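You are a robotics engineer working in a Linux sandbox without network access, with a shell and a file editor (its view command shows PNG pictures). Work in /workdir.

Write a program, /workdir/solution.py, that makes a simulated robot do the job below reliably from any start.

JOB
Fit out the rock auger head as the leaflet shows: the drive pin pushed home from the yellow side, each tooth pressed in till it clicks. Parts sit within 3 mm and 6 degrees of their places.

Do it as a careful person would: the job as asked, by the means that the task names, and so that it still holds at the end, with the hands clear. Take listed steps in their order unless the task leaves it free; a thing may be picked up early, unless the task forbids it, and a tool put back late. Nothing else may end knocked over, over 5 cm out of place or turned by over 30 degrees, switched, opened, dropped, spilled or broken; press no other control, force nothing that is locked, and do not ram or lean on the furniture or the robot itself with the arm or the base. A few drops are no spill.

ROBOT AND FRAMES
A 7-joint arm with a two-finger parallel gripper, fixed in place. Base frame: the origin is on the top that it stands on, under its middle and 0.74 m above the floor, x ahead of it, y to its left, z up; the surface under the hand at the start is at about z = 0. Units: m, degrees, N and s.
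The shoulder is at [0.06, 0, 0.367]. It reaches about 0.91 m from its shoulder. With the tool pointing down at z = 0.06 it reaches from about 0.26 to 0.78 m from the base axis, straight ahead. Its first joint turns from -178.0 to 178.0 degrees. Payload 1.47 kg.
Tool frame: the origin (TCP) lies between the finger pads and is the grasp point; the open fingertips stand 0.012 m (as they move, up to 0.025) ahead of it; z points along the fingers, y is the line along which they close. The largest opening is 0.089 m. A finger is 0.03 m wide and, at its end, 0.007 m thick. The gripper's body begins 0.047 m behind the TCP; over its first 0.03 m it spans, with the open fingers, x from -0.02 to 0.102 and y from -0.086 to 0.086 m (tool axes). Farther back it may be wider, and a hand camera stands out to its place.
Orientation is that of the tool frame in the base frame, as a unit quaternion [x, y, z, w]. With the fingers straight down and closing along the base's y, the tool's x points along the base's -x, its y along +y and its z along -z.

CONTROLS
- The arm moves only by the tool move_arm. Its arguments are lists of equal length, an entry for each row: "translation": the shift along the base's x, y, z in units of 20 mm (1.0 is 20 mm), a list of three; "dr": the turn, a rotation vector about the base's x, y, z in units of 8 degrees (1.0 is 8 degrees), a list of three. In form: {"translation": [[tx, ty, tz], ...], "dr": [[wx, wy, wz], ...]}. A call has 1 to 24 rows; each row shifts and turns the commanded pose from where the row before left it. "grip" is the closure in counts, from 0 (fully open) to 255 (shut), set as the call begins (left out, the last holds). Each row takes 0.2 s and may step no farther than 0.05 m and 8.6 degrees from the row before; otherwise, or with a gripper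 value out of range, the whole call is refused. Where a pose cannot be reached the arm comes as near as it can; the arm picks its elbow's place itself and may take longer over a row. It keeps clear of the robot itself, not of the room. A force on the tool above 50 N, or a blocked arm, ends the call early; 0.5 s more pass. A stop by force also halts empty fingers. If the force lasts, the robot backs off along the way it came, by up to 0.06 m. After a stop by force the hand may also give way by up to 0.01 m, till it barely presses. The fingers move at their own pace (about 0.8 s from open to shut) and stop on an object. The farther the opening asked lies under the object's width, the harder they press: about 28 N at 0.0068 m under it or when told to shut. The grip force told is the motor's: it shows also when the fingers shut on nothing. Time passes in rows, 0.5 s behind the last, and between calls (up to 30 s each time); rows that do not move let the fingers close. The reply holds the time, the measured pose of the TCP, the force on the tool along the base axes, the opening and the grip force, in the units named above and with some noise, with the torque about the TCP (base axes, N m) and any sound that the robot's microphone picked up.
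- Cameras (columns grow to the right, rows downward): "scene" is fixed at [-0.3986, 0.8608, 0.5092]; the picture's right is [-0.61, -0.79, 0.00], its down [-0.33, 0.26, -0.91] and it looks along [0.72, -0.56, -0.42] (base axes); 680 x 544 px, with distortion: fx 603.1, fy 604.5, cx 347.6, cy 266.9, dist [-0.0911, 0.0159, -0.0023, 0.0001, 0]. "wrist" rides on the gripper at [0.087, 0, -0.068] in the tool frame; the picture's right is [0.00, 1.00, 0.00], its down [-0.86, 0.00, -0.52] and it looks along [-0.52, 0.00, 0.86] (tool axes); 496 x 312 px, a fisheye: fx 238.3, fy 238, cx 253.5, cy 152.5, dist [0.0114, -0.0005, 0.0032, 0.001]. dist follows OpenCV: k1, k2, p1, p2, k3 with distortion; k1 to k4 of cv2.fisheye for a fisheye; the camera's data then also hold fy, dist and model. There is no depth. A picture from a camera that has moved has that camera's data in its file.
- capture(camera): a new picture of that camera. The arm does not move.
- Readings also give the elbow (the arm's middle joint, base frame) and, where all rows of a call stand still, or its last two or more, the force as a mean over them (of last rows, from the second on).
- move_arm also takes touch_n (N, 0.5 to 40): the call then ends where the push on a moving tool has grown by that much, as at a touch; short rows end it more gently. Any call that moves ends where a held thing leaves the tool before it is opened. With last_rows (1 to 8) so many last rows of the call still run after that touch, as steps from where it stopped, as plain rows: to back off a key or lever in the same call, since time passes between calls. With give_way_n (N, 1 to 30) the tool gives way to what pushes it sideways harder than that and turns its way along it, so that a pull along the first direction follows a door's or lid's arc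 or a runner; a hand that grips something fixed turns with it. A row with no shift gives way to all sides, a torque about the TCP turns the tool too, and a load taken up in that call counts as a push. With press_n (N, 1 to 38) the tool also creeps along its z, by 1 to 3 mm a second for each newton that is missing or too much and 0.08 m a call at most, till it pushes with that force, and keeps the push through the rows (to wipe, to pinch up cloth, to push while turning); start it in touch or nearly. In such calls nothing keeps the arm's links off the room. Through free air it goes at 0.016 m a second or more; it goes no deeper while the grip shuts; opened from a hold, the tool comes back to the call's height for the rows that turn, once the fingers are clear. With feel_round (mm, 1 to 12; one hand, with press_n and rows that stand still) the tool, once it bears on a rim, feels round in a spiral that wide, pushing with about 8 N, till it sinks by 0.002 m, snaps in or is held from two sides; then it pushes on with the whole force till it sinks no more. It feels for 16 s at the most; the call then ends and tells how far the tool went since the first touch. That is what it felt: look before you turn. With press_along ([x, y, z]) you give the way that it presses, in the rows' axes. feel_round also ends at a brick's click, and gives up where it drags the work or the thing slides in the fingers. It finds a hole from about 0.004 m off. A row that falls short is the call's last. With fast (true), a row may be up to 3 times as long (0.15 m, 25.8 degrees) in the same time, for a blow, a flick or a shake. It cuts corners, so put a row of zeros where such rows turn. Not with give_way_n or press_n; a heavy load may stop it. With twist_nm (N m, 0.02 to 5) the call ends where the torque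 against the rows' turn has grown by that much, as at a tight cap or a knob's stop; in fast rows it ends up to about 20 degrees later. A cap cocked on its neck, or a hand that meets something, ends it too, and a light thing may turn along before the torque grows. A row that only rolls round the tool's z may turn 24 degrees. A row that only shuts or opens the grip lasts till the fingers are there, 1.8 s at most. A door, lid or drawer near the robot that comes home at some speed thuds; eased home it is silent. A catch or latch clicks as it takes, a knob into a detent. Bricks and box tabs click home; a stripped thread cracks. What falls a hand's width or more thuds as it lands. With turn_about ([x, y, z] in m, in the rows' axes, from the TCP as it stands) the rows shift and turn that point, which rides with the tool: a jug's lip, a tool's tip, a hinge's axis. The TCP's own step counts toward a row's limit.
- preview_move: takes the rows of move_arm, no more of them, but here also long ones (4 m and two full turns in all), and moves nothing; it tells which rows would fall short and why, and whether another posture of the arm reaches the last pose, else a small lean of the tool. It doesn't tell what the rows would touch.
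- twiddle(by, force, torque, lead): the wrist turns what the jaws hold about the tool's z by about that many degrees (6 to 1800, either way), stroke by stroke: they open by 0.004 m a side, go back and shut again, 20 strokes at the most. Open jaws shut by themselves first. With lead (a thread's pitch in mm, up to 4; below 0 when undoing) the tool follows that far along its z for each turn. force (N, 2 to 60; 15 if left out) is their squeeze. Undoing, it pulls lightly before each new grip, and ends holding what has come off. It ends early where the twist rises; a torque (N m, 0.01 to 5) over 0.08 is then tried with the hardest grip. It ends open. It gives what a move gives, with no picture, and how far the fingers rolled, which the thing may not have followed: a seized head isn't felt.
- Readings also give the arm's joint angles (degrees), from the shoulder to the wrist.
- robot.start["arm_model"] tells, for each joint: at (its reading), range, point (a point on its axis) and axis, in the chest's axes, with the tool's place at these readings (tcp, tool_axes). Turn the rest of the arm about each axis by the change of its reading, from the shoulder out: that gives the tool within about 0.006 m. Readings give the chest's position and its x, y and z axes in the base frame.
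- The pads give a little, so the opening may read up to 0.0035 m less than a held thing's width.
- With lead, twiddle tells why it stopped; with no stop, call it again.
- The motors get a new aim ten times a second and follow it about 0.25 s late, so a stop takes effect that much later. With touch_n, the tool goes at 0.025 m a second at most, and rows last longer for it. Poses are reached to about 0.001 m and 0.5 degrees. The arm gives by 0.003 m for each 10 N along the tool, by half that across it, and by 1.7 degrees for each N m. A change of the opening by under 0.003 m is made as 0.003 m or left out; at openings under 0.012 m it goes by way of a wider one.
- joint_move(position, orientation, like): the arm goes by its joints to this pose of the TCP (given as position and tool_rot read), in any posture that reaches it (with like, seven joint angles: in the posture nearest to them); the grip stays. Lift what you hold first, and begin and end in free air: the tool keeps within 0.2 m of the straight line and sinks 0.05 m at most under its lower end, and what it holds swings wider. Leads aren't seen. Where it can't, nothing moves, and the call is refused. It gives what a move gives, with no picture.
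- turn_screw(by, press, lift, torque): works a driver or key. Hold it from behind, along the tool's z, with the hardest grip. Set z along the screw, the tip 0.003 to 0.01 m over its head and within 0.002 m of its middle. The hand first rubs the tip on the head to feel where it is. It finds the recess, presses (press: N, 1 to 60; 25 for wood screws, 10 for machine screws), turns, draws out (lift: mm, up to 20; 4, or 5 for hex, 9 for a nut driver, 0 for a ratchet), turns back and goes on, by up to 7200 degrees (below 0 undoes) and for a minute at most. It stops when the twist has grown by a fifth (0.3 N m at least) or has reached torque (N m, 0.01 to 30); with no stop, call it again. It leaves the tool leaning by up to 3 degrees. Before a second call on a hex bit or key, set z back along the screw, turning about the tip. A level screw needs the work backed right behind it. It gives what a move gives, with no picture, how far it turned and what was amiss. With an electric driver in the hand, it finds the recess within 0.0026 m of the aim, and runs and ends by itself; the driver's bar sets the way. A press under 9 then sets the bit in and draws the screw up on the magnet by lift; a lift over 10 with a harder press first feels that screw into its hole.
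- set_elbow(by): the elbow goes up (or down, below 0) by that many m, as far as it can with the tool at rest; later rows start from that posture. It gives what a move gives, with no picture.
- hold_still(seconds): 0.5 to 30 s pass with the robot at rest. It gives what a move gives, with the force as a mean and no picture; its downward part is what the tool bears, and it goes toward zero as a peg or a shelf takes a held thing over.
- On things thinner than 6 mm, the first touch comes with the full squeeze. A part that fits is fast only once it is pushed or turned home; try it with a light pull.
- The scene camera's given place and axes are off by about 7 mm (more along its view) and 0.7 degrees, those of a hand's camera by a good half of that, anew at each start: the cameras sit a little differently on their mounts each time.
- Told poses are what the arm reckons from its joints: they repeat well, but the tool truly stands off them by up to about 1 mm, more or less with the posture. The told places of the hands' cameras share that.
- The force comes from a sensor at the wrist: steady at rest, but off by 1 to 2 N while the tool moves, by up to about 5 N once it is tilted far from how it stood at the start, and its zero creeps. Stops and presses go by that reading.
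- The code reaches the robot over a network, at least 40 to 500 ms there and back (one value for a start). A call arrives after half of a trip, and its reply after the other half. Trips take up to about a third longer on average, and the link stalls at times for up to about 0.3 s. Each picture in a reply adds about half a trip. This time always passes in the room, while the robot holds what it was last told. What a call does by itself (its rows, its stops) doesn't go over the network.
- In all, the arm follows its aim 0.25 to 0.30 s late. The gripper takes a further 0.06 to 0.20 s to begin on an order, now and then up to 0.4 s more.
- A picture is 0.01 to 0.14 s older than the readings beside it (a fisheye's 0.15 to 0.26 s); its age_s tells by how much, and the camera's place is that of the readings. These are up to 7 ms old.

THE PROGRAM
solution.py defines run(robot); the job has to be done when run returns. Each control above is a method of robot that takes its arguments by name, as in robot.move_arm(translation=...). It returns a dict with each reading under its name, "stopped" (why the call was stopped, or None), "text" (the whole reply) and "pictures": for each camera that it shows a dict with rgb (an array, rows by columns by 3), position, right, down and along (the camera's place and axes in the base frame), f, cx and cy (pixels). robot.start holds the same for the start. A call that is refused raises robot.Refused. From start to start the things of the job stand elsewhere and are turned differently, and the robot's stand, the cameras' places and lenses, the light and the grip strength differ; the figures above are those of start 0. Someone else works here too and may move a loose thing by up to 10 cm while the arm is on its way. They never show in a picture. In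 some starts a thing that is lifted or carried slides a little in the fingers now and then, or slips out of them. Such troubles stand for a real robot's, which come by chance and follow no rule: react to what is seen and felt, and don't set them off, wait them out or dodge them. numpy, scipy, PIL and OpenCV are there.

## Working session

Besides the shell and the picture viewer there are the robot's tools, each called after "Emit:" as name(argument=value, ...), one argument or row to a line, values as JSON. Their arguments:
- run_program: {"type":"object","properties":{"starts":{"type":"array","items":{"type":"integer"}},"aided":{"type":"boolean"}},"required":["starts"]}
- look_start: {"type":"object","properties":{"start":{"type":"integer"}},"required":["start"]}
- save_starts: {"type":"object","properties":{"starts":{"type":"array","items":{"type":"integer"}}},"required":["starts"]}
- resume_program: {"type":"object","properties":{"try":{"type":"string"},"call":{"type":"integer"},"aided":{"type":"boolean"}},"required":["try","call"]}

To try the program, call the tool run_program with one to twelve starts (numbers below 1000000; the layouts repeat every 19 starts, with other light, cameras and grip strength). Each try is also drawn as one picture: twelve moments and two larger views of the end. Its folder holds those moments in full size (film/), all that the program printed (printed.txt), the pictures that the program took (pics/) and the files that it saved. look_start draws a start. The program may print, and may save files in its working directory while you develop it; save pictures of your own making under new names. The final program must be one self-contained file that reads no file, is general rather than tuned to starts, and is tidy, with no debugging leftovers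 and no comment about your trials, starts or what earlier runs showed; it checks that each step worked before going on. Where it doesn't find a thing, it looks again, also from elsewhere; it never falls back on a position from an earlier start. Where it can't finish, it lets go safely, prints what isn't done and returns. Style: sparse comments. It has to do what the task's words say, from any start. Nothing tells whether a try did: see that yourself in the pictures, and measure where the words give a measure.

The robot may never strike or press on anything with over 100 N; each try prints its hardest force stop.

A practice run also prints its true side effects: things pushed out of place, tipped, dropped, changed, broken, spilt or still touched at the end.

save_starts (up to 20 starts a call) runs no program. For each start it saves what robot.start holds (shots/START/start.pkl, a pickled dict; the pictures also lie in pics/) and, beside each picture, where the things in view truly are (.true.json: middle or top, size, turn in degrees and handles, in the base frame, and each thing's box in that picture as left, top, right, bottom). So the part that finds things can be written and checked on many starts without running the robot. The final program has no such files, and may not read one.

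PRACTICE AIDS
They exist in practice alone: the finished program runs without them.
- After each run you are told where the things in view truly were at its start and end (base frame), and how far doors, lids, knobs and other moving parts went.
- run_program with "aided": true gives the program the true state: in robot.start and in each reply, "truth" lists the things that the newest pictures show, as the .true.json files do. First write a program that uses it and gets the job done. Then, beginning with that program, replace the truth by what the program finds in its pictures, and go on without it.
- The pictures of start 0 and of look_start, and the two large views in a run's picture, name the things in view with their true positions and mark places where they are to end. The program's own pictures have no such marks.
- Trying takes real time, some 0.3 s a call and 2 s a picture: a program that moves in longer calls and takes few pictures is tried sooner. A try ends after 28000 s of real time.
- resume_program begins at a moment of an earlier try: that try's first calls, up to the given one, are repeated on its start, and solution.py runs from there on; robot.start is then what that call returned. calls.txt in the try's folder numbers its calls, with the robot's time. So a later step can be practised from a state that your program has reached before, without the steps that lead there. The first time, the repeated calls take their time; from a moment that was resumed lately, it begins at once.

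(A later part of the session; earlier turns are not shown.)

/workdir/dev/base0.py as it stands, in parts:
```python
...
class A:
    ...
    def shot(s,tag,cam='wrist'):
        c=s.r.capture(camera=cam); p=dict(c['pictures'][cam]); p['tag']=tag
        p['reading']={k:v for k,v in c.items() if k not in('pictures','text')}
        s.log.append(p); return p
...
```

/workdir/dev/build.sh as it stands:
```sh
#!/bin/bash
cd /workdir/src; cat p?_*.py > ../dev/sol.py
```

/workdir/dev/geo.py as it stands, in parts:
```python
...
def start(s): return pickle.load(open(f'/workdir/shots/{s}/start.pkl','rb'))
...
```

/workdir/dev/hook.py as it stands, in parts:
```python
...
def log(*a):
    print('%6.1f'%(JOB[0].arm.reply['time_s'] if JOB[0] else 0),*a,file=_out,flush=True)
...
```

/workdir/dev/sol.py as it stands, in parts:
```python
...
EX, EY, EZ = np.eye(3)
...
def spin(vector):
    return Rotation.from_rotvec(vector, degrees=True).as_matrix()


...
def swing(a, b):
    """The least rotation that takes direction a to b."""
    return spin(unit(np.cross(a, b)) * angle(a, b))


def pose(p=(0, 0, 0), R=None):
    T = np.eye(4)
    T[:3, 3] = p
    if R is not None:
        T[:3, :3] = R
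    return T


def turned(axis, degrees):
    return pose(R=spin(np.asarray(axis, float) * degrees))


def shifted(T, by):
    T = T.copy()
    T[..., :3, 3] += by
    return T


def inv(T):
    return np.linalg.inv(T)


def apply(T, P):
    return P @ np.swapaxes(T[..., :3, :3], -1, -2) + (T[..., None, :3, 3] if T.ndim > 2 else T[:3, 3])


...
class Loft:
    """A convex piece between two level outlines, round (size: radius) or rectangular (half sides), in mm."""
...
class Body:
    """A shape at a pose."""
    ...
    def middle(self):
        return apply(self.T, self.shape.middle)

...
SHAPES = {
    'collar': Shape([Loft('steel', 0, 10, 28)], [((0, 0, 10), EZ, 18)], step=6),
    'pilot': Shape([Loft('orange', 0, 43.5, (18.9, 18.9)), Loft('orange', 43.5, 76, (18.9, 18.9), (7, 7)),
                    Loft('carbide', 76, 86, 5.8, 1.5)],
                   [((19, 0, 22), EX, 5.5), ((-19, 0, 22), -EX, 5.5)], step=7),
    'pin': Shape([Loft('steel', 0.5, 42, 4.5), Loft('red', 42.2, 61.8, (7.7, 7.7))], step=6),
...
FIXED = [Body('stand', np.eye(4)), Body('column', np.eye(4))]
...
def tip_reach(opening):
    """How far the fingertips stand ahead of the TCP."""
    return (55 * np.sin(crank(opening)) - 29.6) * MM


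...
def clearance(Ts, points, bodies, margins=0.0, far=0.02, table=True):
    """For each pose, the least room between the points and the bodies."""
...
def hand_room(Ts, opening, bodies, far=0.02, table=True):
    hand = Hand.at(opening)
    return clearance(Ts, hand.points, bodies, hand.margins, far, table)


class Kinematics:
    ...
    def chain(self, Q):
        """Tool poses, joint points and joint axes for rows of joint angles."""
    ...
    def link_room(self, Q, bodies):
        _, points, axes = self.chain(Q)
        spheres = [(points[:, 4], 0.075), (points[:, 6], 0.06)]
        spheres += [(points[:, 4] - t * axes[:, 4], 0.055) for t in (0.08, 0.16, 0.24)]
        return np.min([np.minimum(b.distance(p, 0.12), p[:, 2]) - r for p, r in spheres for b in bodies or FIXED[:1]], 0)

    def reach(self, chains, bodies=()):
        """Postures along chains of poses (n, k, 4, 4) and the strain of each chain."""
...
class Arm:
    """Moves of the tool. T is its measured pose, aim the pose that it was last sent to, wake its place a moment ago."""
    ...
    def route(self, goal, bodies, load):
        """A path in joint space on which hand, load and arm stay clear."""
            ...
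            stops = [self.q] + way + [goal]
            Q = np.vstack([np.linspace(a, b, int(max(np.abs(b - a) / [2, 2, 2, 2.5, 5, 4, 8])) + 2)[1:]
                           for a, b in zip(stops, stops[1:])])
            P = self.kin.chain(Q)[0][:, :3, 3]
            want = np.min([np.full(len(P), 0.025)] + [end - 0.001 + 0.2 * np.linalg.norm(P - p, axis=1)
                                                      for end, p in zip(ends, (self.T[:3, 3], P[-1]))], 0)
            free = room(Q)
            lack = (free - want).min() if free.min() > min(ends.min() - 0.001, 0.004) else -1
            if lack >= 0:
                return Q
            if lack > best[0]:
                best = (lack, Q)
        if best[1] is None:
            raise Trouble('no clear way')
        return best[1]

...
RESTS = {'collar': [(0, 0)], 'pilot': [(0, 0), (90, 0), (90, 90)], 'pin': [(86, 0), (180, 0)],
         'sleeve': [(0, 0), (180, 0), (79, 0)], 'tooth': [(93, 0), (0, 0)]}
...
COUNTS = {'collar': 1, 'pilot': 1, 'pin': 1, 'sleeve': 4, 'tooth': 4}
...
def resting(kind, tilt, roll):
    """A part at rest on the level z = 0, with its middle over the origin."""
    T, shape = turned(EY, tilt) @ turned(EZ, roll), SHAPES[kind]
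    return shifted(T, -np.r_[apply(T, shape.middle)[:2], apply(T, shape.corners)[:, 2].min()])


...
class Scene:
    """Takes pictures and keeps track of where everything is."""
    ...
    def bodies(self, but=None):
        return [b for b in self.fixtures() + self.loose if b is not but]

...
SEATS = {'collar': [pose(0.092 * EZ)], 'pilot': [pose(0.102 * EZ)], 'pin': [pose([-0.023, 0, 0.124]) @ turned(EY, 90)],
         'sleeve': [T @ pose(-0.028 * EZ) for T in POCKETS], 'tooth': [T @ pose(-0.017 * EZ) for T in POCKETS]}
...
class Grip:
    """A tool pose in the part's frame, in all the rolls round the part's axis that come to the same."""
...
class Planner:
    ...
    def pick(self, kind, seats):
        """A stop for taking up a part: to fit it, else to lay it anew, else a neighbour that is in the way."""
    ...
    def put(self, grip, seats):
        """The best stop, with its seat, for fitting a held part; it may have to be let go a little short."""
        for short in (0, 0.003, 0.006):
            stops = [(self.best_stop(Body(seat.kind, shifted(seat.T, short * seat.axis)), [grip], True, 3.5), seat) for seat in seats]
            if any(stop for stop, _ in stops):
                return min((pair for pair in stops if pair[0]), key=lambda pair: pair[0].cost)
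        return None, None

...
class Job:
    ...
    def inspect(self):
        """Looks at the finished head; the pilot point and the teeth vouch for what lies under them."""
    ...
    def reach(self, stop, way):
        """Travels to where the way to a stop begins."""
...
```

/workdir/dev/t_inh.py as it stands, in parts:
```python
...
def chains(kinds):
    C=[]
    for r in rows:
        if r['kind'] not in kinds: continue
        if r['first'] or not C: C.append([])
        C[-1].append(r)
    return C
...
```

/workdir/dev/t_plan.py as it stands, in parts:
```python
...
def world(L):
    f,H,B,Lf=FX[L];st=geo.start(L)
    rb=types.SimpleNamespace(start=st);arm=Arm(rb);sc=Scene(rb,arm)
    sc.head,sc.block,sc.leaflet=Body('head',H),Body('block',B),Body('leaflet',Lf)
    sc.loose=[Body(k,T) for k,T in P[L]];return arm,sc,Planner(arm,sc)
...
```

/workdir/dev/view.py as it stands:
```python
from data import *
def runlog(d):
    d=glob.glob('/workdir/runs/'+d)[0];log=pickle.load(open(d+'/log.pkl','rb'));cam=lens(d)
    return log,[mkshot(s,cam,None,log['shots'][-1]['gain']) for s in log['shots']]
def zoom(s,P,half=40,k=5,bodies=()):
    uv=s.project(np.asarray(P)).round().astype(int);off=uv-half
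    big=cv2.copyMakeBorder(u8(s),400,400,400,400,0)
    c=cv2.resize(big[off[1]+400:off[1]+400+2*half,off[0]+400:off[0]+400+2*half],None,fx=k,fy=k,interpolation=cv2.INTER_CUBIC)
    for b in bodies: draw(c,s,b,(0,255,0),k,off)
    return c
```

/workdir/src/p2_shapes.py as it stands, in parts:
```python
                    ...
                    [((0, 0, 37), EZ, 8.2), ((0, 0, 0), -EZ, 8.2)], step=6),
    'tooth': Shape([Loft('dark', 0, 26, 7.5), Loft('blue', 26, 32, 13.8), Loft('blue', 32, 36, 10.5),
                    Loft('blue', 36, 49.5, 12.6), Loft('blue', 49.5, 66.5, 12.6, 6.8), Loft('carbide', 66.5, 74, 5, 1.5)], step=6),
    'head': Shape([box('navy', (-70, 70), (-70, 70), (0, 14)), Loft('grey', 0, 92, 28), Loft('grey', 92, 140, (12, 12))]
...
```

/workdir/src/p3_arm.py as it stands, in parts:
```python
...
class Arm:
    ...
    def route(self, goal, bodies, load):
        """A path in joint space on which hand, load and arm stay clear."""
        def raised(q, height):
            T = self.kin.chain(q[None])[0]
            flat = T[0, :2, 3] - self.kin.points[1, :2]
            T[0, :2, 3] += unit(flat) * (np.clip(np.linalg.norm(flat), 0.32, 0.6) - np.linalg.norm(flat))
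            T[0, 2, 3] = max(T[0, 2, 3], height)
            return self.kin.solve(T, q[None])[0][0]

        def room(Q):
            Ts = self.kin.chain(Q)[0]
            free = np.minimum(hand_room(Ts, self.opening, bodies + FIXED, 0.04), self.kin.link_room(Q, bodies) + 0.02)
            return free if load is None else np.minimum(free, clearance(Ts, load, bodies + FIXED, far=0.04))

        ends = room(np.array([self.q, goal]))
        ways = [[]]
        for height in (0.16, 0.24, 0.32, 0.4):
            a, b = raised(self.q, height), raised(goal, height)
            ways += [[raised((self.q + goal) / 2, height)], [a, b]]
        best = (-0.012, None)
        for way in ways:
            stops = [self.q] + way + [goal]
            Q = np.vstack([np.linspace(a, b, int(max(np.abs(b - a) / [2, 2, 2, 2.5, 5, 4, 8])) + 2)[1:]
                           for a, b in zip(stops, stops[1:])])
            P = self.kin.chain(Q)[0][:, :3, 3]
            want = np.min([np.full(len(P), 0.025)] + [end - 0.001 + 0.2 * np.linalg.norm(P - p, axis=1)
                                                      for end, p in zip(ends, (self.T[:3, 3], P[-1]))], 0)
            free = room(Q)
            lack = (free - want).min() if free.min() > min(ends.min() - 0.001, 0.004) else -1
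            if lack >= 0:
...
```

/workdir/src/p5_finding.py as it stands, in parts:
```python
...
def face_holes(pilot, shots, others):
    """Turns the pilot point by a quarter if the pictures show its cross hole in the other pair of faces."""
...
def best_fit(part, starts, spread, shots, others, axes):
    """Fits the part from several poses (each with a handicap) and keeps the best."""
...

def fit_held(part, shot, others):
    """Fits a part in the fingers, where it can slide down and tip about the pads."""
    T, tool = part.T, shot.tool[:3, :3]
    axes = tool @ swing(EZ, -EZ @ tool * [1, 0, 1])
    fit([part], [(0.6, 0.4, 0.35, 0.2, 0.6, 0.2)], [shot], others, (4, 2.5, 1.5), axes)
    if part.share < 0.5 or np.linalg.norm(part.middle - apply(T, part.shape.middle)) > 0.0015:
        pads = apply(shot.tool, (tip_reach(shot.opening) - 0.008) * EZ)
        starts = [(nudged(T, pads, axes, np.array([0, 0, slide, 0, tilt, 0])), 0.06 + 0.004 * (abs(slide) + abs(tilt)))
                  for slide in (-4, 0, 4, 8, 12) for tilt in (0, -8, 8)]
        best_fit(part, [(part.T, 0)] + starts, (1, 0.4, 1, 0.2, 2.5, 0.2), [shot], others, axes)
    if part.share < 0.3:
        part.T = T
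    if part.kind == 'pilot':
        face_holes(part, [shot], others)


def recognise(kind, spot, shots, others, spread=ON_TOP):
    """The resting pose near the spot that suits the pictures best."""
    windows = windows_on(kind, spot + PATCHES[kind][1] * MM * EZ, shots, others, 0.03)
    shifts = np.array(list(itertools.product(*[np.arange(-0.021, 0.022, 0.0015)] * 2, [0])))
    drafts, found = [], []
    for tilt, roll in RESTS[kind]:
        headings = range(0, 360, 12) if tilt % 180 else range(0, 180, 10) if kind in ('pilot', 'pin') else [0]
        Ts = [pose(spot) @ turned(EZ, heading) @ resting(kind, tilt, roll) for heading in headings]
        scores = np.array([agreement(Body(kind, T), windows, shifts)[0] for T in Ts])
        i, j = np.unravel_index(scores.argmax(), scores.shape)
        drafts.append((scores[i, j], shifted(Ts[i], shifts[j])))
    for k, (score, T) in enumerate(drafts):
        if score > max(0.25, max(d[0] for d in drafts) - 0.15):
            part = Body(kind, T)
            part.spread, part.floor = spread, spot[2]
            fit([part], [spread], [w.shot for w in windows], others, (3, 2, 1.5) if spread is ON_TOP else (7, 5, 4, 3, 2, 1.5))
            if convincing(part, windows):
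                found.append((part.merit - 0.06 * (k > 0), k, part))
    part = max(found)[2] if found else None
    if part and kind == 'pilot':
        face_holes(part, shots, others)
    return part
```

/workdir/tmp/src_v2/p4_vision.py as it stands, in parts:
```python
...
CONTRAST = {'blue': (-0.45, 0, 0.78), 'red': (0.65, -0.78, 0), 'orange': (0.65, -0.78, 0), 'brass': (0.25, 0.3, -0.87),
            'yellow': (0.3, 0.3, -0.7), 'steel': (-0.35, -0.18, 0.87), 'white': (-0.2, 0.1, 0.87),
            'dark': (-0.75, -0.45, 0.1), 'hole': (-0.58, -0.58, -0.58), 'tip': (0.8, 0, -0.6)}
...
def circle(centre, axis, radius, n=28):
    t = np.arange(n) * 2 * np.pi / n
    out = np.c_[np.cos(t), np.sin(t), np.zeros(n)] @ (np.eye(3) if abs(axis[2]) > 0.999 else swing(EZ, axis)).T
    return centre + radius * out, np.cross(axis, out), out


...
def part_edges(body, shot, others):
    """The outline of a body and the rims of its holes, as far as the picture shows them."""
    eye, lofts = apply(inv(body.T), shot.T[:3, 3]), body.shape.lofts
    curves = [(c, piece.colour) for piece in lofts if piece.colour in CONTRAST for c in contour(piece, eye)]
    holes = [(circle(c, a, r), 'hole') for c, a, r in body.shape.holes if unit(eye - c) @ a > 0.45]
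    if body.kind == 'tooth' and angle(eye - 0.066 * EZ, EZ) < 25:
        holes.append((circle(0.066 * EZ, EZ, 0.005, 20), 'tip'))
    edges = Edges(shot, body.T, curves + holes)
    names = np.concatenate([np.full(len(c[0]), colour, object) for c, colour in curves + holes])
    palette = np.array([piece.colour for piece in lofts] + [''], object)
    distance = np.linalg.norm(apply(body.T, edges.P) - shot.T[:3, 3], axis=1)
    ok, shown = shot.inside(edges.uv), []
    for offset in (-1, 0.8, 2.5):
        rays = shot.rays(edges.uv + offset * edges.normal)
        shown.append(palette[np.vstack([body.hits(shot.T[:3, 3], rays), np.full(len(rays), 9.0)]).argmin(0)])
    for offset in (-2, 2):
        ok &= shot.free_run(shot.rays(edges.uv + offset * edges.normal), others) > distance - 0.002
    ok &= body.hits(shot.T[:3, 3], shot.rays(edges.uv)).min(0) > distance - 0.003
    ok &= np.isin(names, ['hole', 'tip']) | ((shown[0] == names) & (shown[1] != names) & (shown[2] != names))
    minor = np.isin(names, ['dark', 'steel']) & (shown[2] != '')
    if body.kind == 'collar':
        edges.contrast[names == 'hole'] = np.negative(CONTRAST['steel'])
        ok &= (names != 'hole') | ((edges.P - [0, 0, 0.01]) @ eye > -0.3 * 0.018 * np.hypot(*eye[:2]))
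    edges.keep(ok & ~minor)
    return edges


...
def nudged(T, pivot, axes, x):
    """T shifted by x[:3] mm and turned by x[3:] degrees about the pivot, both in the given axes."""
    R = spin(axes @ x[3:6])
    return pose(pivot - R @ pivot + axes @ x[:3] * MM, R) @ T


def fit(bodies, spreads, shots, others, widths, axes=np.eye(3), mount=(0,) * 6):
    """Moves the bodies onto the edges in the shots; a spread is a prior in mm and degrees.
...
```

View /workdir/tmp/a.png

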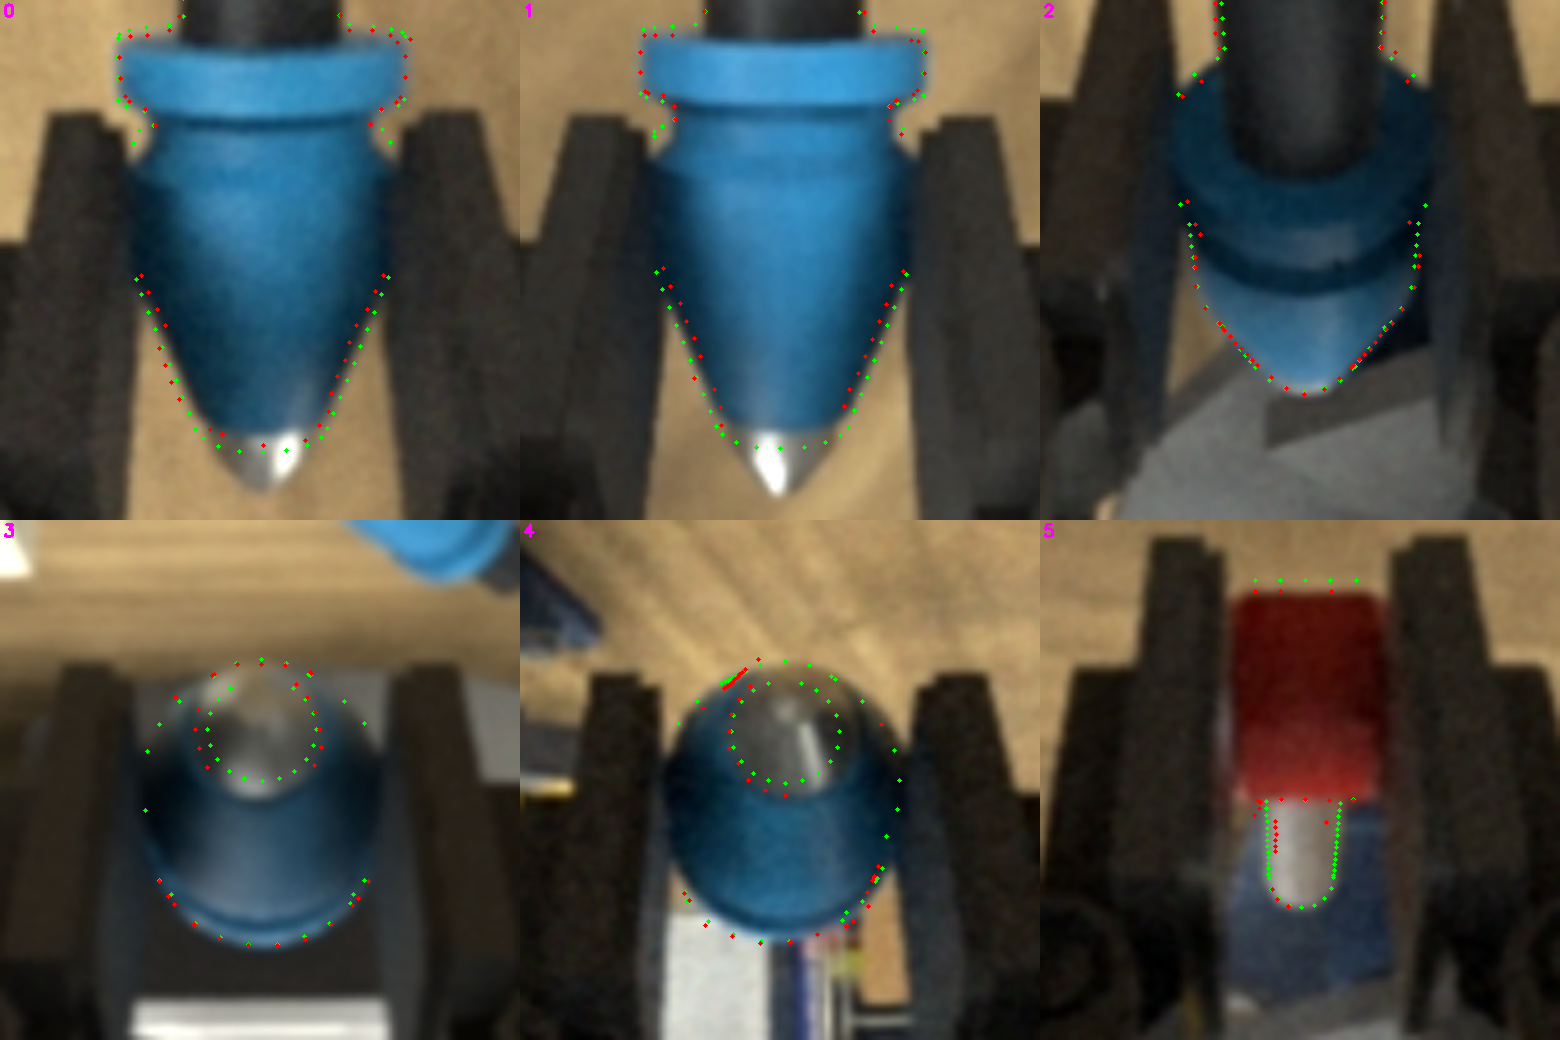

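```bash
cd /workdir/src; python3 - <<'E'
def sub(fn,a,b):
    s=open(fn).read();assert s.count(a)==1,(fn,a,s.count(a));open(fn,'w').write(s.replace(a,b))
sub('p2_shapes.py',"""Loft('dark', 0, 26, 7.5), Loft('blue', 26, 32, 13.8)""","""Loft('dark', 0, 26.4, 7.5), Loft('blue', 26.4, 32, 13.8)""")
sub('p2_shapes.py',"Loft('blue', 32, 36, 10.5)","Loft('blue', 32, 36, 10.2)")
sub('p2_shapes.py',"Loft('blue', 36, 49.5, 12.6), Loft('blue', 49.5, 66.5, 12.6, 6.8), Loft('carbide', 66.5, 74, 5, 1.5)","Loft('blue', 36, 48.5, 12.6), Loft('blue', 48.5, 66, 12.6, 6.3), Loft('carbide', 66, 74, 5.6, 1)")
sub('p4_vision.py',"circle(0.066 * EZ, EZ, 0.005, 20)","circle(0.066 * EZ, EZ, 0.0056, 20)")
E
cd ../dev; ./build.sh; cat > t_inh2.py <<'E'
from t_inh import *
import t_inh
def mk(spread,ray,widths=(4,2.5,1.5),multi=None):
    def f(part,shot,others):
        T,tool=part.T,shot.tool[:3,:3]
        d=(part.middle-shot.T[:3,3]) if ray else -EZ
        axes=tool@swing(EZ,d@tool*[1,0,1])
        fit([part],[spread],[shot],others,widths,axes)
        if part.share<0.2: part.T=T
    return f
def nothing(part,shot,others): part.share=0
V={'none':nothing,'g':mk((0.6,0.4,0.35,0.2,0.6,0.2),0),'r1':mk((1,0.4,0.1,0.2,0.3,0.2),1),'r2':mk((1,0.4,0.2,0.2,0.6,0.2),1),'r3':mk((1,0.4,0.2,0.2,0.6,0.2),1,(7,4,2.5,1.5)),'r4':mk((1,0.4,0.4,0.2,1.2,0.2),1,(7,4,2.5,1.5)),'r5':mk((1,0.4,0.1,0.1,0.3,0.1),1,(7,4,2.5,1.5))}
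for n,f in V.items():
    sol.fit_held=f
    with Pool(2) as p: R=sum(p.map(chain,chains(list(COUNTS))),[])
    print(n)
    for k,sel in (('collar',''),('pilot',''),('pin',''),('sleeve',''),('tooth','t'),('tooth','s')):
        Q=[r for r in R if r[1]==k and r[2].endswith(sel) and abs(r[5][3])<12];E=np.array([r[5] for r in Q])
        print('  ',k+sel,len(Q),'rms',np.sqrt((E**2).mean(0)),'max',np.abs(E).max(0),'share %.2f'%np.mean([r[6] for r in Q]))
E
python3 t_inh2.py
```

```text
none
   collar 21 rms [0.73 0.35 0.51 1.6 ] max [1.56 0.59 1.3  7.27] share 0.00
   pilot 22 rms [0.63 0.38 0.31 0.26] max [1.13 0.71 0.57 0.57] share 0.00
   pin 24 rms [1.09 0.65 0.89 1.43] max [1.97 1.28 1.97 3.71] share 0.00
   sleeve 80 rms [1.02 0.53 0.57 0.55] max [2.42 1.26 2.38 2.6 ] share 0.00
   tootht 46 rms [1.31 0.54 1.33 1.26] max [5.3  1.31 3.52 4.25] share 0.00
   tooths 50 rms [0.79 0.53 0.91 1.15] max [2.27 1.47 2.25 4.69] share 0.00
g
   collar 21 rms [0.7  0.4  0.44 1.63] max [1.46 0.74 1.06 7.36] share 0.52
   pilot 22 rms [0.77 0.37 0.33 0.25] max [1.35 0.83 0.85 0.44] share 0.85
   pin 24 rms [0.87 0.63 0.93 1.4 ] max [1.67 1.37 1.98 3.62] share 0.64
   sleeve 80 rms [1.   0.53 0.55 0.55] max [2.88 1.49 2.04 2.28] share 0.77
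   tootht 46 rms [1.39 0.56 1.29 1.23] max [5.08 1.45 3.68 4.4 ] share 0.56
   tooths 50 rms [0.71 0.51 0.86 1.07] max [1.81 1.02 2.32 4.42] share 0.63
r1
   collar 21 rms [0.75 0.4  0.54 1.62] max [1.37 0.7  1.65 7.35] share 0.54
   pilot 22 rms [0.61 0.37 0.39 0.23] max [1.15 0.83 0.74 0.47] share 0.84
   pin 24 rms [0.81 0.61 1.09 1.43] max [1.72 1.18 2.07 3.69] share 0.65
   sleeve 80 rms [1.01 0.53 0.6  0.54] max [2.88 1.49 2.07 2.5 ] share 0.76
   tootht 46 rms [1.36 0.57 1.3  1.24] max [5.04 1.49 3.8  4.23] share 0.55
   tooths 50 rms [0.68 0.51 0.82 1.14] max [1.82 1.02 2.39 4.63] share 0.63
r2
   collar 21 rms [0.74 0.4  0.53 1.67] max [1.36 0.7  1.58 7.54] share 0.54
   pilot 22 rms [0.63 0.38 0.38 0.25] max [1.14 0.83 0.72 0.48] share 0.84
   pin 24 rms [0.79 0.62 1.09 1.41] max [1.73 1.2  2.07 3.62] share 0.65
   sleeve 80 rms [0.99 0.53 0.6  0.52] max [2.85 1.5  1.98 1.89] share 0.77
   tootht 46 rms [1.36 0.56 1.31 1.17] max [5.05 1.48 3.78 4.26] share 0.57
   tooths 50 rms [0.67 0.51 0.83 1.1 ] max [1.75 1.01 2.38 4.47] share 0.64
r3
   collar 21 rms [0.74 0.41 0.53 1.67] max [1.36 0.73 1.59 7.55] share 0.54
   pilot 22 rms [0.63 0.37 0.37 0.25] max [1.14 0.83 0.67 0.48] share 0.84
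   pin 24 rms [0.75 0.62 1.2  1.4 ] max [1.73 1.2  3.16 3.62] share 0.66
   sleeve 80 rms [0.99 0.53 0.57 0.52] max [2.79 1.5  2.04 1.91] share 0.77
   tootht 46 rms [1.35 0.55 1.29 1.18] max [5.1  1.4  3.73 4.3 ] share 0.57
   tooths 50 rms [0.69 0.51 0.84 1.09] max [1.82 1.02 2.38 4.44] share 0.64
r4
   collar 21 rms [0.73 0.4  0.5  1.79] max [1.35 0.69 1.42 7.99] share 0.54
   pilot 22 rms [0.74 0.37 0.37 0.52] max [1.24 0.81 0.77 1.05] share 0.86
   pin 24 rms [0.73 0.62 1.18 1.35] max [1.74 1.17 3.01 3.24] share 0.66
   sleeve 80 rms [0.87 0.53 0.57 0.82] max [2.6  1.51 1.69 2.33] share 0.78
   tootht 46 rms [1.35 0.53 1.28 1.05] max [5.2  1.25 3.67 2.89] share 0.60
   tooths 50 rms [0.68 0.51 0.85 0.9 ] max [1.77 1.01 2.36 3.5 ] share 0.65
r5
   collar 21 rms [0.75 0.4  0.54 1.62] max [1.36 0.74 1.66 7.36] share 0.54
   pilot 22 rms [0.61 0.36 0.39 0.23] max [1.15 0.79 0.73 0.51] share 0.83
   pin 24 rms [0.75 0.62 1.21 1.42] max [1.72 1.19 3.21 3.69] share 0.67
   sleeve 80 rms [0.99 0.53 0.59 0.54] max [2.82 1.49 2.09 2.54] share 0.77
   tootht 46 rms [1.35 0.56 1.3  1.24] max [5.06 1.36 3.78 4.26] share 0.55
   tooths 50 rms [0.69 0.51 0.83 1.13] max [1.8  1.04 2.43 4.63] share 0.63
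```

```bash
cd /workdir/src; python3 - <<'E'
def sub(fn,a,b):
    s=open(fn).read();assert s.count(a)==1,(fn,a,s.count(a));open(fn,'w').write(s.replace(a,b))
def between(fn,a,b,new):
    s=open(fn).read();i=s.index(a);j=s.index(b,i) if b else len(s);open(fn,'w').write(s[:i]+new+s[j:])
between('p5_finding.py',"def fit_held(","def recognise(",'''def fit_held(part, shot, others):
    """Fits a part in the fingers, where it can slide a little and tip about the pads."""
    T, tool = part.T, shot.tool[:3, :3]
    axes = tool @ swing(EZ, (part.middle - shot.T[:3, 3]) @ tool * [1, 0, 1])
    pads = apply(shot.tool, (tip_reach(shot.opening) - 0.005) * EZ)
    starts = [(nudged(T, pads, axes, np.r_[0, 0, 0, 0, tilt, 0]), 0.2 * (tilt != 0)) for tilt in range(-27, 28, 9)]
    best_fit(part, starts, (1, 0.4, 0.4, 0.2, 1.2, 0.2), [shot], others, axes)
    if part.share < 0.2:
        part.T = T
    if part.kind == 'pilot':
        face_holes(part, [shot], others)


''')
sub('p4_vision.py',"""        edges.contrast[names == 'hole'] = np.negative(CONTRAST['steel'])
""","""        edges.contrast[names == 'hole'] = np.negative(CONTRAST['steel'])
        edges.contrast *= body.middle[2] < 0.02
""")
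E
cd ../dev; ./build.sh; time python3 t_inh.py | cut -c1-170; python3 - <<'E'
from t_inh import *
for r in sum(map(chain,chains(['collar'])),[]): print(r[0],r[3],np.round(r[5],1),'%.2f'%r[6])
E
```

```text
collar 24 mean [ 0.16  0.05  0.13 -1.87] sd [0.63 0.38 0.38 7.26] | prior(first) mean [0.27 0.09 0.04 0.19] sd [0.79 0.34 0.33 0.14] share 0.76
    3_start2#9 0t   prior [  0.5   0.3   0.5 -27.7] fit [  0.7   0.1   0.7 -27.9] 0.51
    4_start2#9 0t   prior [  1.    0.    0.5 -23.9] fit [  0.9  -0.2   0.4 -23.6] 0.55
    4_start2#10 0t   prior [  0.5   0.2   0.9 -12.7] fit [-0.   0.4  0.4 -2.3] 0.79
pilot 22 mean [ 0.54 -0.04 -0.15  0.46] sd [0.5  0.37 0.34 0.26] | prior(first) mean [ 0.45 -0.23 -0.04  0.22] sd [0.53 0.35 0.34 0.13] share 0.86
pin 24 mean [ 0.28 -0.07 -0.07 -0.05] sd [0.86 0.63 1.27 3.04] | prior(first) mean [ 0.42 -0.12  0.18 -0.06] sd [1.02 0.64 0.77 1.35] share 0.69
    3_start0#18 90t   prior [0.5 0.5 0.1 0.8] fit [ 1.5  0.6 -3.5 10.1] 0.89
    3_start2#19 75s   prior [-0.3 -0.1  2.  -2.9] fit [-0.2  0.3  2.1 -2.9] 0.74
    4_start1#20 80t F prior [ 0.6 -0.2 -2.   3.7] fit [ 0.6 -0.7 -1.9  3.3] 0.69
    4_start1#21 80t   prior [ 1.4 -1.2 -1.9  2.8] fit [ 1.3 -0.9 -2.   3. ] 0.65
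    4_start6#17 75t   prior [ 0.4 -0.9 -2.  -0.2] fit [ 2.  -0.9  1.  -8.6] 0.89
sleeve 80 mean [ 0.46 -0.03 -0.01  0.3 ] sd [0.76 0.53 0.56 0.76] | prior(first) mean [ 0.44 -0.21 -0.02 -0.05] sd [0.87 0.55 0.4  0.43] share 0.78
    4_start2#39 15s   prior [ 1.2  0.6 -2.1  0.7] fit [ 2.6  0.5 -1.   0.1] 0.71
tooth 96 mean [ 0.32 -0.01 -0.74  0.26] sd [1.02 0.51 0.79 0.98] | prior(first) mean [ 0.08 -0.01 -0.76  0.49] sd [0.78 0.54 0.68 0.6 ] share 0.63
    3_start0#47 60t   prior [ 2.4 -0.2 -1.5  0.4] fit [ 2.8 -0.1 -1.1  0.7] 0.61
    3_start0#73 60t   prior [ 5.1 -0.5 -3.8 -0.9] fit [ 5.2 -0.2 -3.7 -1.5] 0.82
    4_start1#62 60s F prior [-2.1  0.5 -1.   1.1] fit [-1.7  0.5 -0.6  1.2] 0.59
    4_start6#72 90t   prior [ 1.  -0.4 -1.5 -4.7] fit [ 1.  -0.5 -1.7 -2.9] 0.77
    4_start7#56 60s   prior [ 0.4  0.1 -0.9 -3.7] fit [ 0.4  0.1 -1.  -3.5] 0.32
3_start0#8 True [1.  0.4 0.1 0.9] 0.83
3_start0#9 False [0.8 0.5 0.4 0.6] 0.85
3_start1#8 True [ 1.1 -0.7  0.2  0.9] 0.75
3_start1#11 True [0.4 0.2 0.4 0.3] 0.75
3_start1#12 False [ 0.4 -0.4 -0.7  0.7] 0.75
3_start2#8 True [ 0.1 -0.1 -0.3  0.7] 0.87
3_start2#9 False [  0.7   0.1   0.7 -27.9] 0.51
3_start3#8 True [0.7 0.1 0.4 0.1] 0.74
3_start3#11 True [-0.   0.3  0.4  0.1] 0.75
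3_start3#12 False [ 0.3  0.5 -0.2  0.1] 0.80
4_start1#8 True [-0.4  0.4  0.1  0.6] 0.84
4_start1#9 False [ 0.   0.  -0.9  0.8] 0.84
4_start2#8 True [1.3 0.5 0.4 0.3] 0.66
4_start2#9 False [  0.9  -0.2   0.4 -23.6] 0.55
4_start2#10 False [-0.   0.4  0.4 -2.3] 0.79
4_start2#11 False [ 0.   0.4 -0.3 -2. ] 0.83
4_start4#8 True [ 0.1 -0.2  0.5  0.6] 0.70
4_start4#9 False [-0.6 -0.7  0.3  0.1] 0.74
4_start5#8 True [ 0.   0.6 -0.   0.8] 0.79
4_start5#9 False [-0.6 -0.1  0.3  1.1] 0.72
4_start6#8 True [-1.4 -0.1 -0.1  0.3] 0.83
4_start6#9 False [-0.5 -0.6  0.2  0.4] 0.77
4_start7#8 True [-0.6 -0.  -0.2  0.7] 0.80
4_start7#9 False [ 0.2 -0.2  0.3  0.8] 0.88
real	0m24.988s
user	0m38.327s
sys	0m0.257s
```

```bash
cd /workdir/src; python3 - <<'E'
def sub(fn,a,b):
    s=open(fn).read();assert s.count(a)==1,(fn,a,s.count(a));open(fn,'w').write(s.replace(a,b))
sub('p5_finding.py',"""    starts = [(nudged(T, pads, axes, np.r_[0, 0, 0, 0, tilt, 0]), 0.2 * (tilt != 0)) for tilt in range(-27, 28, 9)]
""","""    tilts = range(-36, 37, 6) if part.kind == 'collar' else [0]
    starts = [(nudged(T, pads, axes, np.r_[0, 0, 0, 0, tilt, 0]), 0.04 * (tilt != 0)) for tilt in tilts]
""")
sub('p5_finding.py',"it can slide a little and tip about the pads","it can slide a little; the flat collar can also tip far")
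E
cd ../dev; ./build.sh; python3 t_inh.py collar pin| cut -c1-170; python3 - <<'E'
from t_inh import *
for r in sum(map(chain,chains(['collar'])),[]): 
    if 'start2' in r[0]: print(r[0],r[3],np.round(r[5],1),'%.2f'%r[6])
E
```

```text
collar 24 mean [0.05 0.1  0.11 0.6 ] sd [0.61 0.43 0.38 1.69] | prior(first) mean [0.27 0.09 0.04 0.19] sd [0.79 0.34 0.33 0.14] share 0.79
    3_start2#9 0t   prior [  0.5   0.3   0.5 -27.7] fit [-0.1  0.4  0.5 -4. ] 0.74
    4_start2#9 0t   prior [  1.    0.    0.5 -23.9] fit [-0.4  0.7 -0.   5.9] 0.76
    4_start2#10 0t   prior [-0.7  1.   0.5 16.9] fit [-0.4  0.8  0.8 -1.1] 0.83
    4_start4#8 0t F prior [-0.1 -0.2  0.2  0.1] fit [ 0.1 -0.3 -0.1  3.9] 0.75
pin 24 mean [ 0.18 -0.07 -0.04 -0.12] sd [0.74 0.62 1.09 1.39] | prior(first) mean [ 0.42 -0.12  0.18 -0.06] sd [1.02 0.64 0.77 1.35] share 0.66
    3_start2#19 75s   prior [-0.3 -0.1  2.  -2.9] fit [-0.2  0.3  2.1 -2.9] 0.74
    4_start1#20 80t F prior [ 0.6 -0.2 -2.   3.7] fit [ 0.6 -0.7 -1.9  3.3] 0.69
    4_start1#21 80t   prior [ 1.4 -1.2 -1.9  2.8] fit [ 1.3 -0.9 -2.   3. ] 0.65
3_start2#8 True [ 0.1 -0.1 -0.3  0.7] 0.87
3_start2#9 False [-0.1  0.4  0.5 -4. ] 0.74
4_start2#8 True [1.3 0.5 0.4 0.3] 0.66
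4_start2#9 False [-0.4  0.7 -0.   5.9] 0.76
4_start2#10 False [-0.4  0.8  0.8 -1.1] 0.83
4_start2#11 False [-0.3  0.5  0.1 -1.2] 0.86
```

```bash
cd /workdir/src; python3 - <<'E'
def sub(fn,a,b):
    s=open(fn).read();assert s.count(a)==1,(fn,a,s.count(a));open(fn,'w').write(s.replace(a,b))
sub('p5_finding.py',"0.04 * (tilt != 0)","0.1 * (tilt != 0)")
sub('p5_finding.py',"(1, 0.4, 0.4, 0.2, 1.2, 0.2), [shot]","(1, 0.4, 0.4, 0.2, 3 if part.kind == 'collar' else 1.2, 0.2), [shot]")
E
cd ../dev; ./build.sh; python3 t_inh.py collar | cut -c1-170; python3 - <<'E'
from t_inh import *
print([(round(r[5][3],1),round(r[6],2)) for r in sum(map(chain,chains(['collar'])),[])].__repr__().replace('np.float64',''))
E
```

```text
collar 24 mean [0.08 0.09 0.05 0.47] sd [0.61 0.39 0.38 1.23] | prior(first) mean [0.27 0.09 0.04 0.19] sd [0.79 0.34 0.33 0.14] share 0.79
    3_start2#9 0t   prior [  0.4   0.3   0.3 -26.6] fit [ 0.3  0.5  0.6 -1.9] 0.72
    4_start2#9 0t   prior [  0.7   0.   -0.1 -21.8] fit [ 0.7  0.1 -0.1 -3. ] 0.74
    4_start2#10 0t   prior [0.4 0.4 0.5 7.9] fit [ 0.1  0.4  0.4 -0.7] 0.78
[((1.1), (0.85)), ((0.5), (0.87)), ((1.0), (0.72)), ((1.6), (0.8)), ((1.0), (0.83)), ((1.8), (0.79)), ((-1.9), (0.72)), ((0.1), (0.74)), ((0.1), (0.75)), ((0.1), (0.8)), ((1.4), (0.8)), ((0.9), (0.84)), ((2.4), (0.83)), ((-3.0), (0.74)), ((-0.7), (0.78)), ((-1.5), (0.86)), ((1.9), (0.81)), ((0.2), (0.77)), ((1.4), (0.74)), ((1.3), (0.67)), ((0.3), (0.83)), ((0.4), (0.76)), ((0.1), (0.9)), ((0.6), (0.9))]
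```

```bash
cd /workdir; ls runs/014_start5 | head; sed -n 100,104p runs/014_start5/calls.txt | cut -c1-400; cd dev; cat > t_route.py <<'E'
from view import *
import types
run,i=sys.argv[1],int(sys.argv[2]);log,S=runlog(run);L=int(run.split('start')[1])%19
st=geo.start(L);rb=types.SimpleNamespace(start=st);arm=Arm(rb);sc=Scene(rb,arm);d=log['shots'][i]
B=[Body(k,T) for k,T in d['bodies']];sc.head,sc.block,sc.leaflet=B[:3];sc.fitted=B[3:3+d['nfit']];sc.loose=B[3+d['nfit']:];pl=Planner(arm,sc)
arm.T=d['tool'];arm.opening=d['opening'];arm.q=arm.kin.reach(arm.T[None,None],sc.bodies())[0][0,0];print(arm.T,arm.q)
kind=d['held'][0];G=d['G'];seats=[Body(kind,sc.head.T@T) for T in SEATS[kind]]
stop,seat=pl.put(Grip(kind,G,arm.opening),seats);load=apply(inv(G),SHAPES[kind].points);goal=stop.postures['loaded'];print(goal)
for q in (arm.q,goal):
    Ts=arm.kin.chain(q[None])[0]
    print([(b.kind,round(hand_room(Ts,arm.opening,[b],0.04,False)[0],3),round(arm.kin.link_room(q[None],[b])[0],3),round(clearance(Ts,load,[b],far=0.04,table=False)[0],3)) for b in sc.bodies()+FIXED if hand_room(Ts,arm.opening,[b],0.04,False)[0]<0.035])
try: print(len(arm.route(goal,sc.bodies(),load)))
except Trouble as e: print(e)
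E
python3 t_route.py 014_start5 13 | sed 's/np.float64//g'
```

```text
calls.txt
film
film.png
log.pkl
log.txt
pics
printed.txt
solution.py
100 184.5 s preview_move
101 184.7 s capture
102 189.8 s move_arm
103 191.5 s move_arm
104 192.5 s move_arm
[[-0.97  0.03  0.26  0.25]
 [ 0.03  1.   -0.01  0.28]
 [-0.26 -0.   -0.97  0.12]
 [ 0.    0.    0.    1.  ]] [ 56.     0.35   0.   159.19 -46.4   17.75 -78.05]
[ 41.02   8.48   0.   128.1  -13.81  54.24 -39.6 ]
[('head', (0.025), (0.045), (0.015))]
[('head', (0.033), (0.045), (0.014))]
no clear way
```

```bash
cd /workdir/dev; cat >> t_route.py <<'E'
import sol,inspect
src=inspect.getsource(Arm.route).replace("            if lack >= 0:","            print(len(Q),round(lack,3),round(free.min(),3),P[free.argmin()],[np.round(w) for w in way])\n            if lack >= 0:")
import textwrap;exec(textwrap.dedent(src),sol.__dict__)
try: sol.route(arm,goal,sc.bodies(),load)
except Trouble as e: print(e)
E
python3 t_route.py 014_start5 13 | sed 's/np.float64//g; s/array//g' | tail -10
```

```text
13 -1 -0.016 [0.33 0.27 0.15] []
14 -1 -0.017 [0.31 0.27 0.14] [([ 49.,   4.,   0., 144., -30.,  36., -59.])]
19 -1 -0.001 [0.29 0.27 0.17] [([ 59.,  -9.,   0., 160., -33.,  24., -89.]), ([ 41.,   8.,   0., 128., -14.,  54., -40.])]
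16 -1 -0.015 [0.29 0.28 0.15] [([ 50.,  -7.,   0., 141., -23.,  49., -67.])]
29 -0.016 0.007 [0.26 0.28 0.16] [([  62.,  -23.,    0.,  157.,  -21.,   41., -101.]), ([ 41.,   4.,   0., 126., -13.,  60., -41.])]
24 -1 -0.012 [0.28 0.28 0.15] [([ 51., -14.,   0., 134., -19.,  63., -72.])]
37 -1 0.001 [0.27 0.28 0.16] [([  64.,  -31.,    0.,  149.,  -16.,   57., -106.]), ([ 42.,  -1.,   0., 119., -12.,  73., -44.])]
28 -1 -0.011 [0.29 0.28 0.15] [([ 52., -17.,   0., 123., -18.,  75., -76.])]
43 -1 0.001 [0.28 0.29 0.17] [([  65.,  -34.,    0.,  138.,  -15.,   71., -109.]), ([ 42.,  -3.,   0., 108., -11.,  86., -46.])]
no clear way
```

```bash
cd /workdir/src; python3 - <<'E'
def sub(fn,a,b):
    s=open(fn).read();assert s.count(a)==1,(fn,a,s.count(a));open(fn,'w').write(s.replace(a,b))
f='p3_arm.py'
sub(f,"""        def raised(q, height):
            T = self.kin.chain(q[None])[0]
""","""        def raised(q, height, aside=np.zeros(3)):
            T = shifted(self.kin.chain(q[None])[0], aside)
""")
sub(f,"""        ends = room(np.array([self.q, goal]))
        ways = [[]]
        for height in (0.16, 0.24, 0.32, 0.4):
            a, b = raised(self.q, height), raised(goal, height)
            ways += [[raised((self.q + goal) / 2, height)], [a, b]]
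        best = (-0.012, None)
        for way in ways:
""","""        def ways():
            yield []
            for height in (0.16, 0.24, 0.32, 0.4):
                yield [raised((self.q + goal) / 2, height)]
                yield [raised(self.q, height), raised(goal, height)]
            for aside in (spin(EZ * a) @ [0.05, 0, 0.02] for a in range(0, 360, 60)):
                yield [raised(self.q, 0, aside), raised(self.q, 0.3, aside), raised(goal, 0.3)]
                yield [raised(self.q, 0.3), raised(goal, 0.3, aside), raised(goal, 0, aside)]

        ends, best = room(np.array([self.q, goal])), (-1, None)
        for way in ways():
""")
E
cd ../dev; ./build.sh; python3 t_route.py 014_start5 13 | sed 's/np.float64//g; s/array//g' | tail -4 | cut -c1-200; cat t_push.py | head -30
```

```text
42 -1 0.004 [0.27 0.28 0.16] [([  63.,  -30.,    0.,  152.,  -17.,   53., -105.]), ([ 38.,   7.,   0., 112., -12.,  71., -47.]), ([ 37.,  13.,   0., 119., -14.,  59., -44.])]
32 -0.011 0.009 [0.26 0.3  0.13] [([ 58.,   3.,   0., 151., -36.,  23., -87.]), ([  63.,  -19.,    0.,  143.,  -18.,   51., -105.]), ([ 42.,  -0.,   0., 121., -12.,  70., -43.])]
44 -1 0.004 [0.27 0.28 0.16] [([  63.,  -30.,    0.,  152.,  -17.,   53., -105.]), ([ 44.,   9.,   0., 110., -11.,  72., -42.]), ([ 43.,  14.,   0., 116., -12.,  60., -39.])]
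37 0.001 0.014 [0.4  0.25 0.2 ] [([ 66.,  -0.,   0., 154., -36.,  24., -80.]), ([ 70., -23.,   0., 146., -18.,  54., -98.]), ([ 42.,  -0.,   0., 121., -12.,  70., -43.])]
from t_plan import *
for L in range(2):
    arm,sc,pl=world(L);sc.loose=[];out=[]
    for kind in COUNTS:
        seats=[Body(kind,sc.head.T@S) for S in SEATS[kind]];sc.fitted+=seats
        st=[pl.best_stop(s,pushing_grips(kind),True) for s in seats]
        out.append(kind+' '+' '.join('--' if s is None else '%.1f'%s.cost for s in st))
    print(L,' | '.join(out))
```

```bash
cd /workdir/dev; cat > t_nogrip.py <<'E'
from t_plan import *
from multiprocessing import Pool
def one(seed):
    rng=np.random.default_rng(seed);L=seed%19;arm,sc,pl=world(L);sc.loose=[]
    kind=rng.choice(['collar','pilot','pin','sleeve','sleeve','tooth','tooth']);tilt,roll=RESTS[kind][rng.integers(len(RESTS[kind])) if kind in('pilot','sleeve') else 0]
    for k in COUNTS:
        seats=[Body(k,sc.head.T@S) for S in SEATS[k]]
        if k==kind: break
        sc.fitted+=seats
    while True:
        r,a=rng.uniform(0.08,0.17),rng.uniform(-110,110)
        T=pose(sc.head.T[:3,3]+spin(EZ*a)@sc.head.T[:3,0]*r)@turned(EZ,rng.uniform(0,360))@resting(kind,tilt,roll)
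        if clearance(T[None],SHAPES[kind].points,sc.bodies()+FIXED,table=False)[0]>0: break
    sc.loose=[Body(kind,T)]
    try: s=pl.pick(kind,seats);c=s.cost
    except Trouble: c=np.inf
    return seed,kind,tilt,r,c,T
if __name__=='__main__':
    with Pool(2) as p: R=p.map(one,range(260))
    pickle.dump(R,open('nogrip.pkl','wb'))
    for key in sorted({(r[1],r[2]) for r in R}):
        print(key,[(lo,'%d/%d'%(sum(np.isinf(r[4]) for r in R if r[1:3]==key and lo<=r[3]*1e3<lo+15),sum(1 for r in R if r[1:3]==key and lo<=r[3]*1e3<lo+15))) for lo in range(80,170,15)])
E
time python3 t_nogrip.py | sed 's/np.str_//'
```

```text
(('collar'), 0) [(80, '0/0'), (95, '4/4'), (110, '6/10'), (125, '1/12'), (140, '0/6'), (155, '0/3')]
(('pilot'), 0) [(80, '0/0'), (95, '0/0'), (110, '0/0'), (125, '0/2'), (140, '0/0'), (155, '0/4')]
(('pilot'), 90) [(80, '0/0'), (95, '0/0'), (110, '1/3'), (125, '4/8'), (140, '0/4'), (155, '0/3')]
(('pin'), 86) [(80, '1/1'), (95, '5/5'), (110, '5/6'), (125, '4/12'), (140, '2/9'), (155, '0/5')]
(('sleeve'), 0) [(80, '0/0'), (95, '1/7'), (110, '0/4'), (125, '0/4'), (140, '0/2'), (155, '0/4')]
(('sleeve'), 79) [(80, '0/0'), (95, '4/5'), (110, '2/4'), (125, '1/8'), (140, '0/5'), (155, '0/7')]
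(('sleeve'), 180) [(80, '0/0'), (95, '0/4'), (110, '0/6'), (125, '0/4'), (140, '0/7'), (155, '0/9')]
(('tooth'), 93) [(80, '1/2'), (95, '6/9'), (110, '2/8'), (125, '2/22'), (140, '1/25'), (155, '0/17')]
real	1m5.006s
user	2m3.050s
sys	0m0.523s
```

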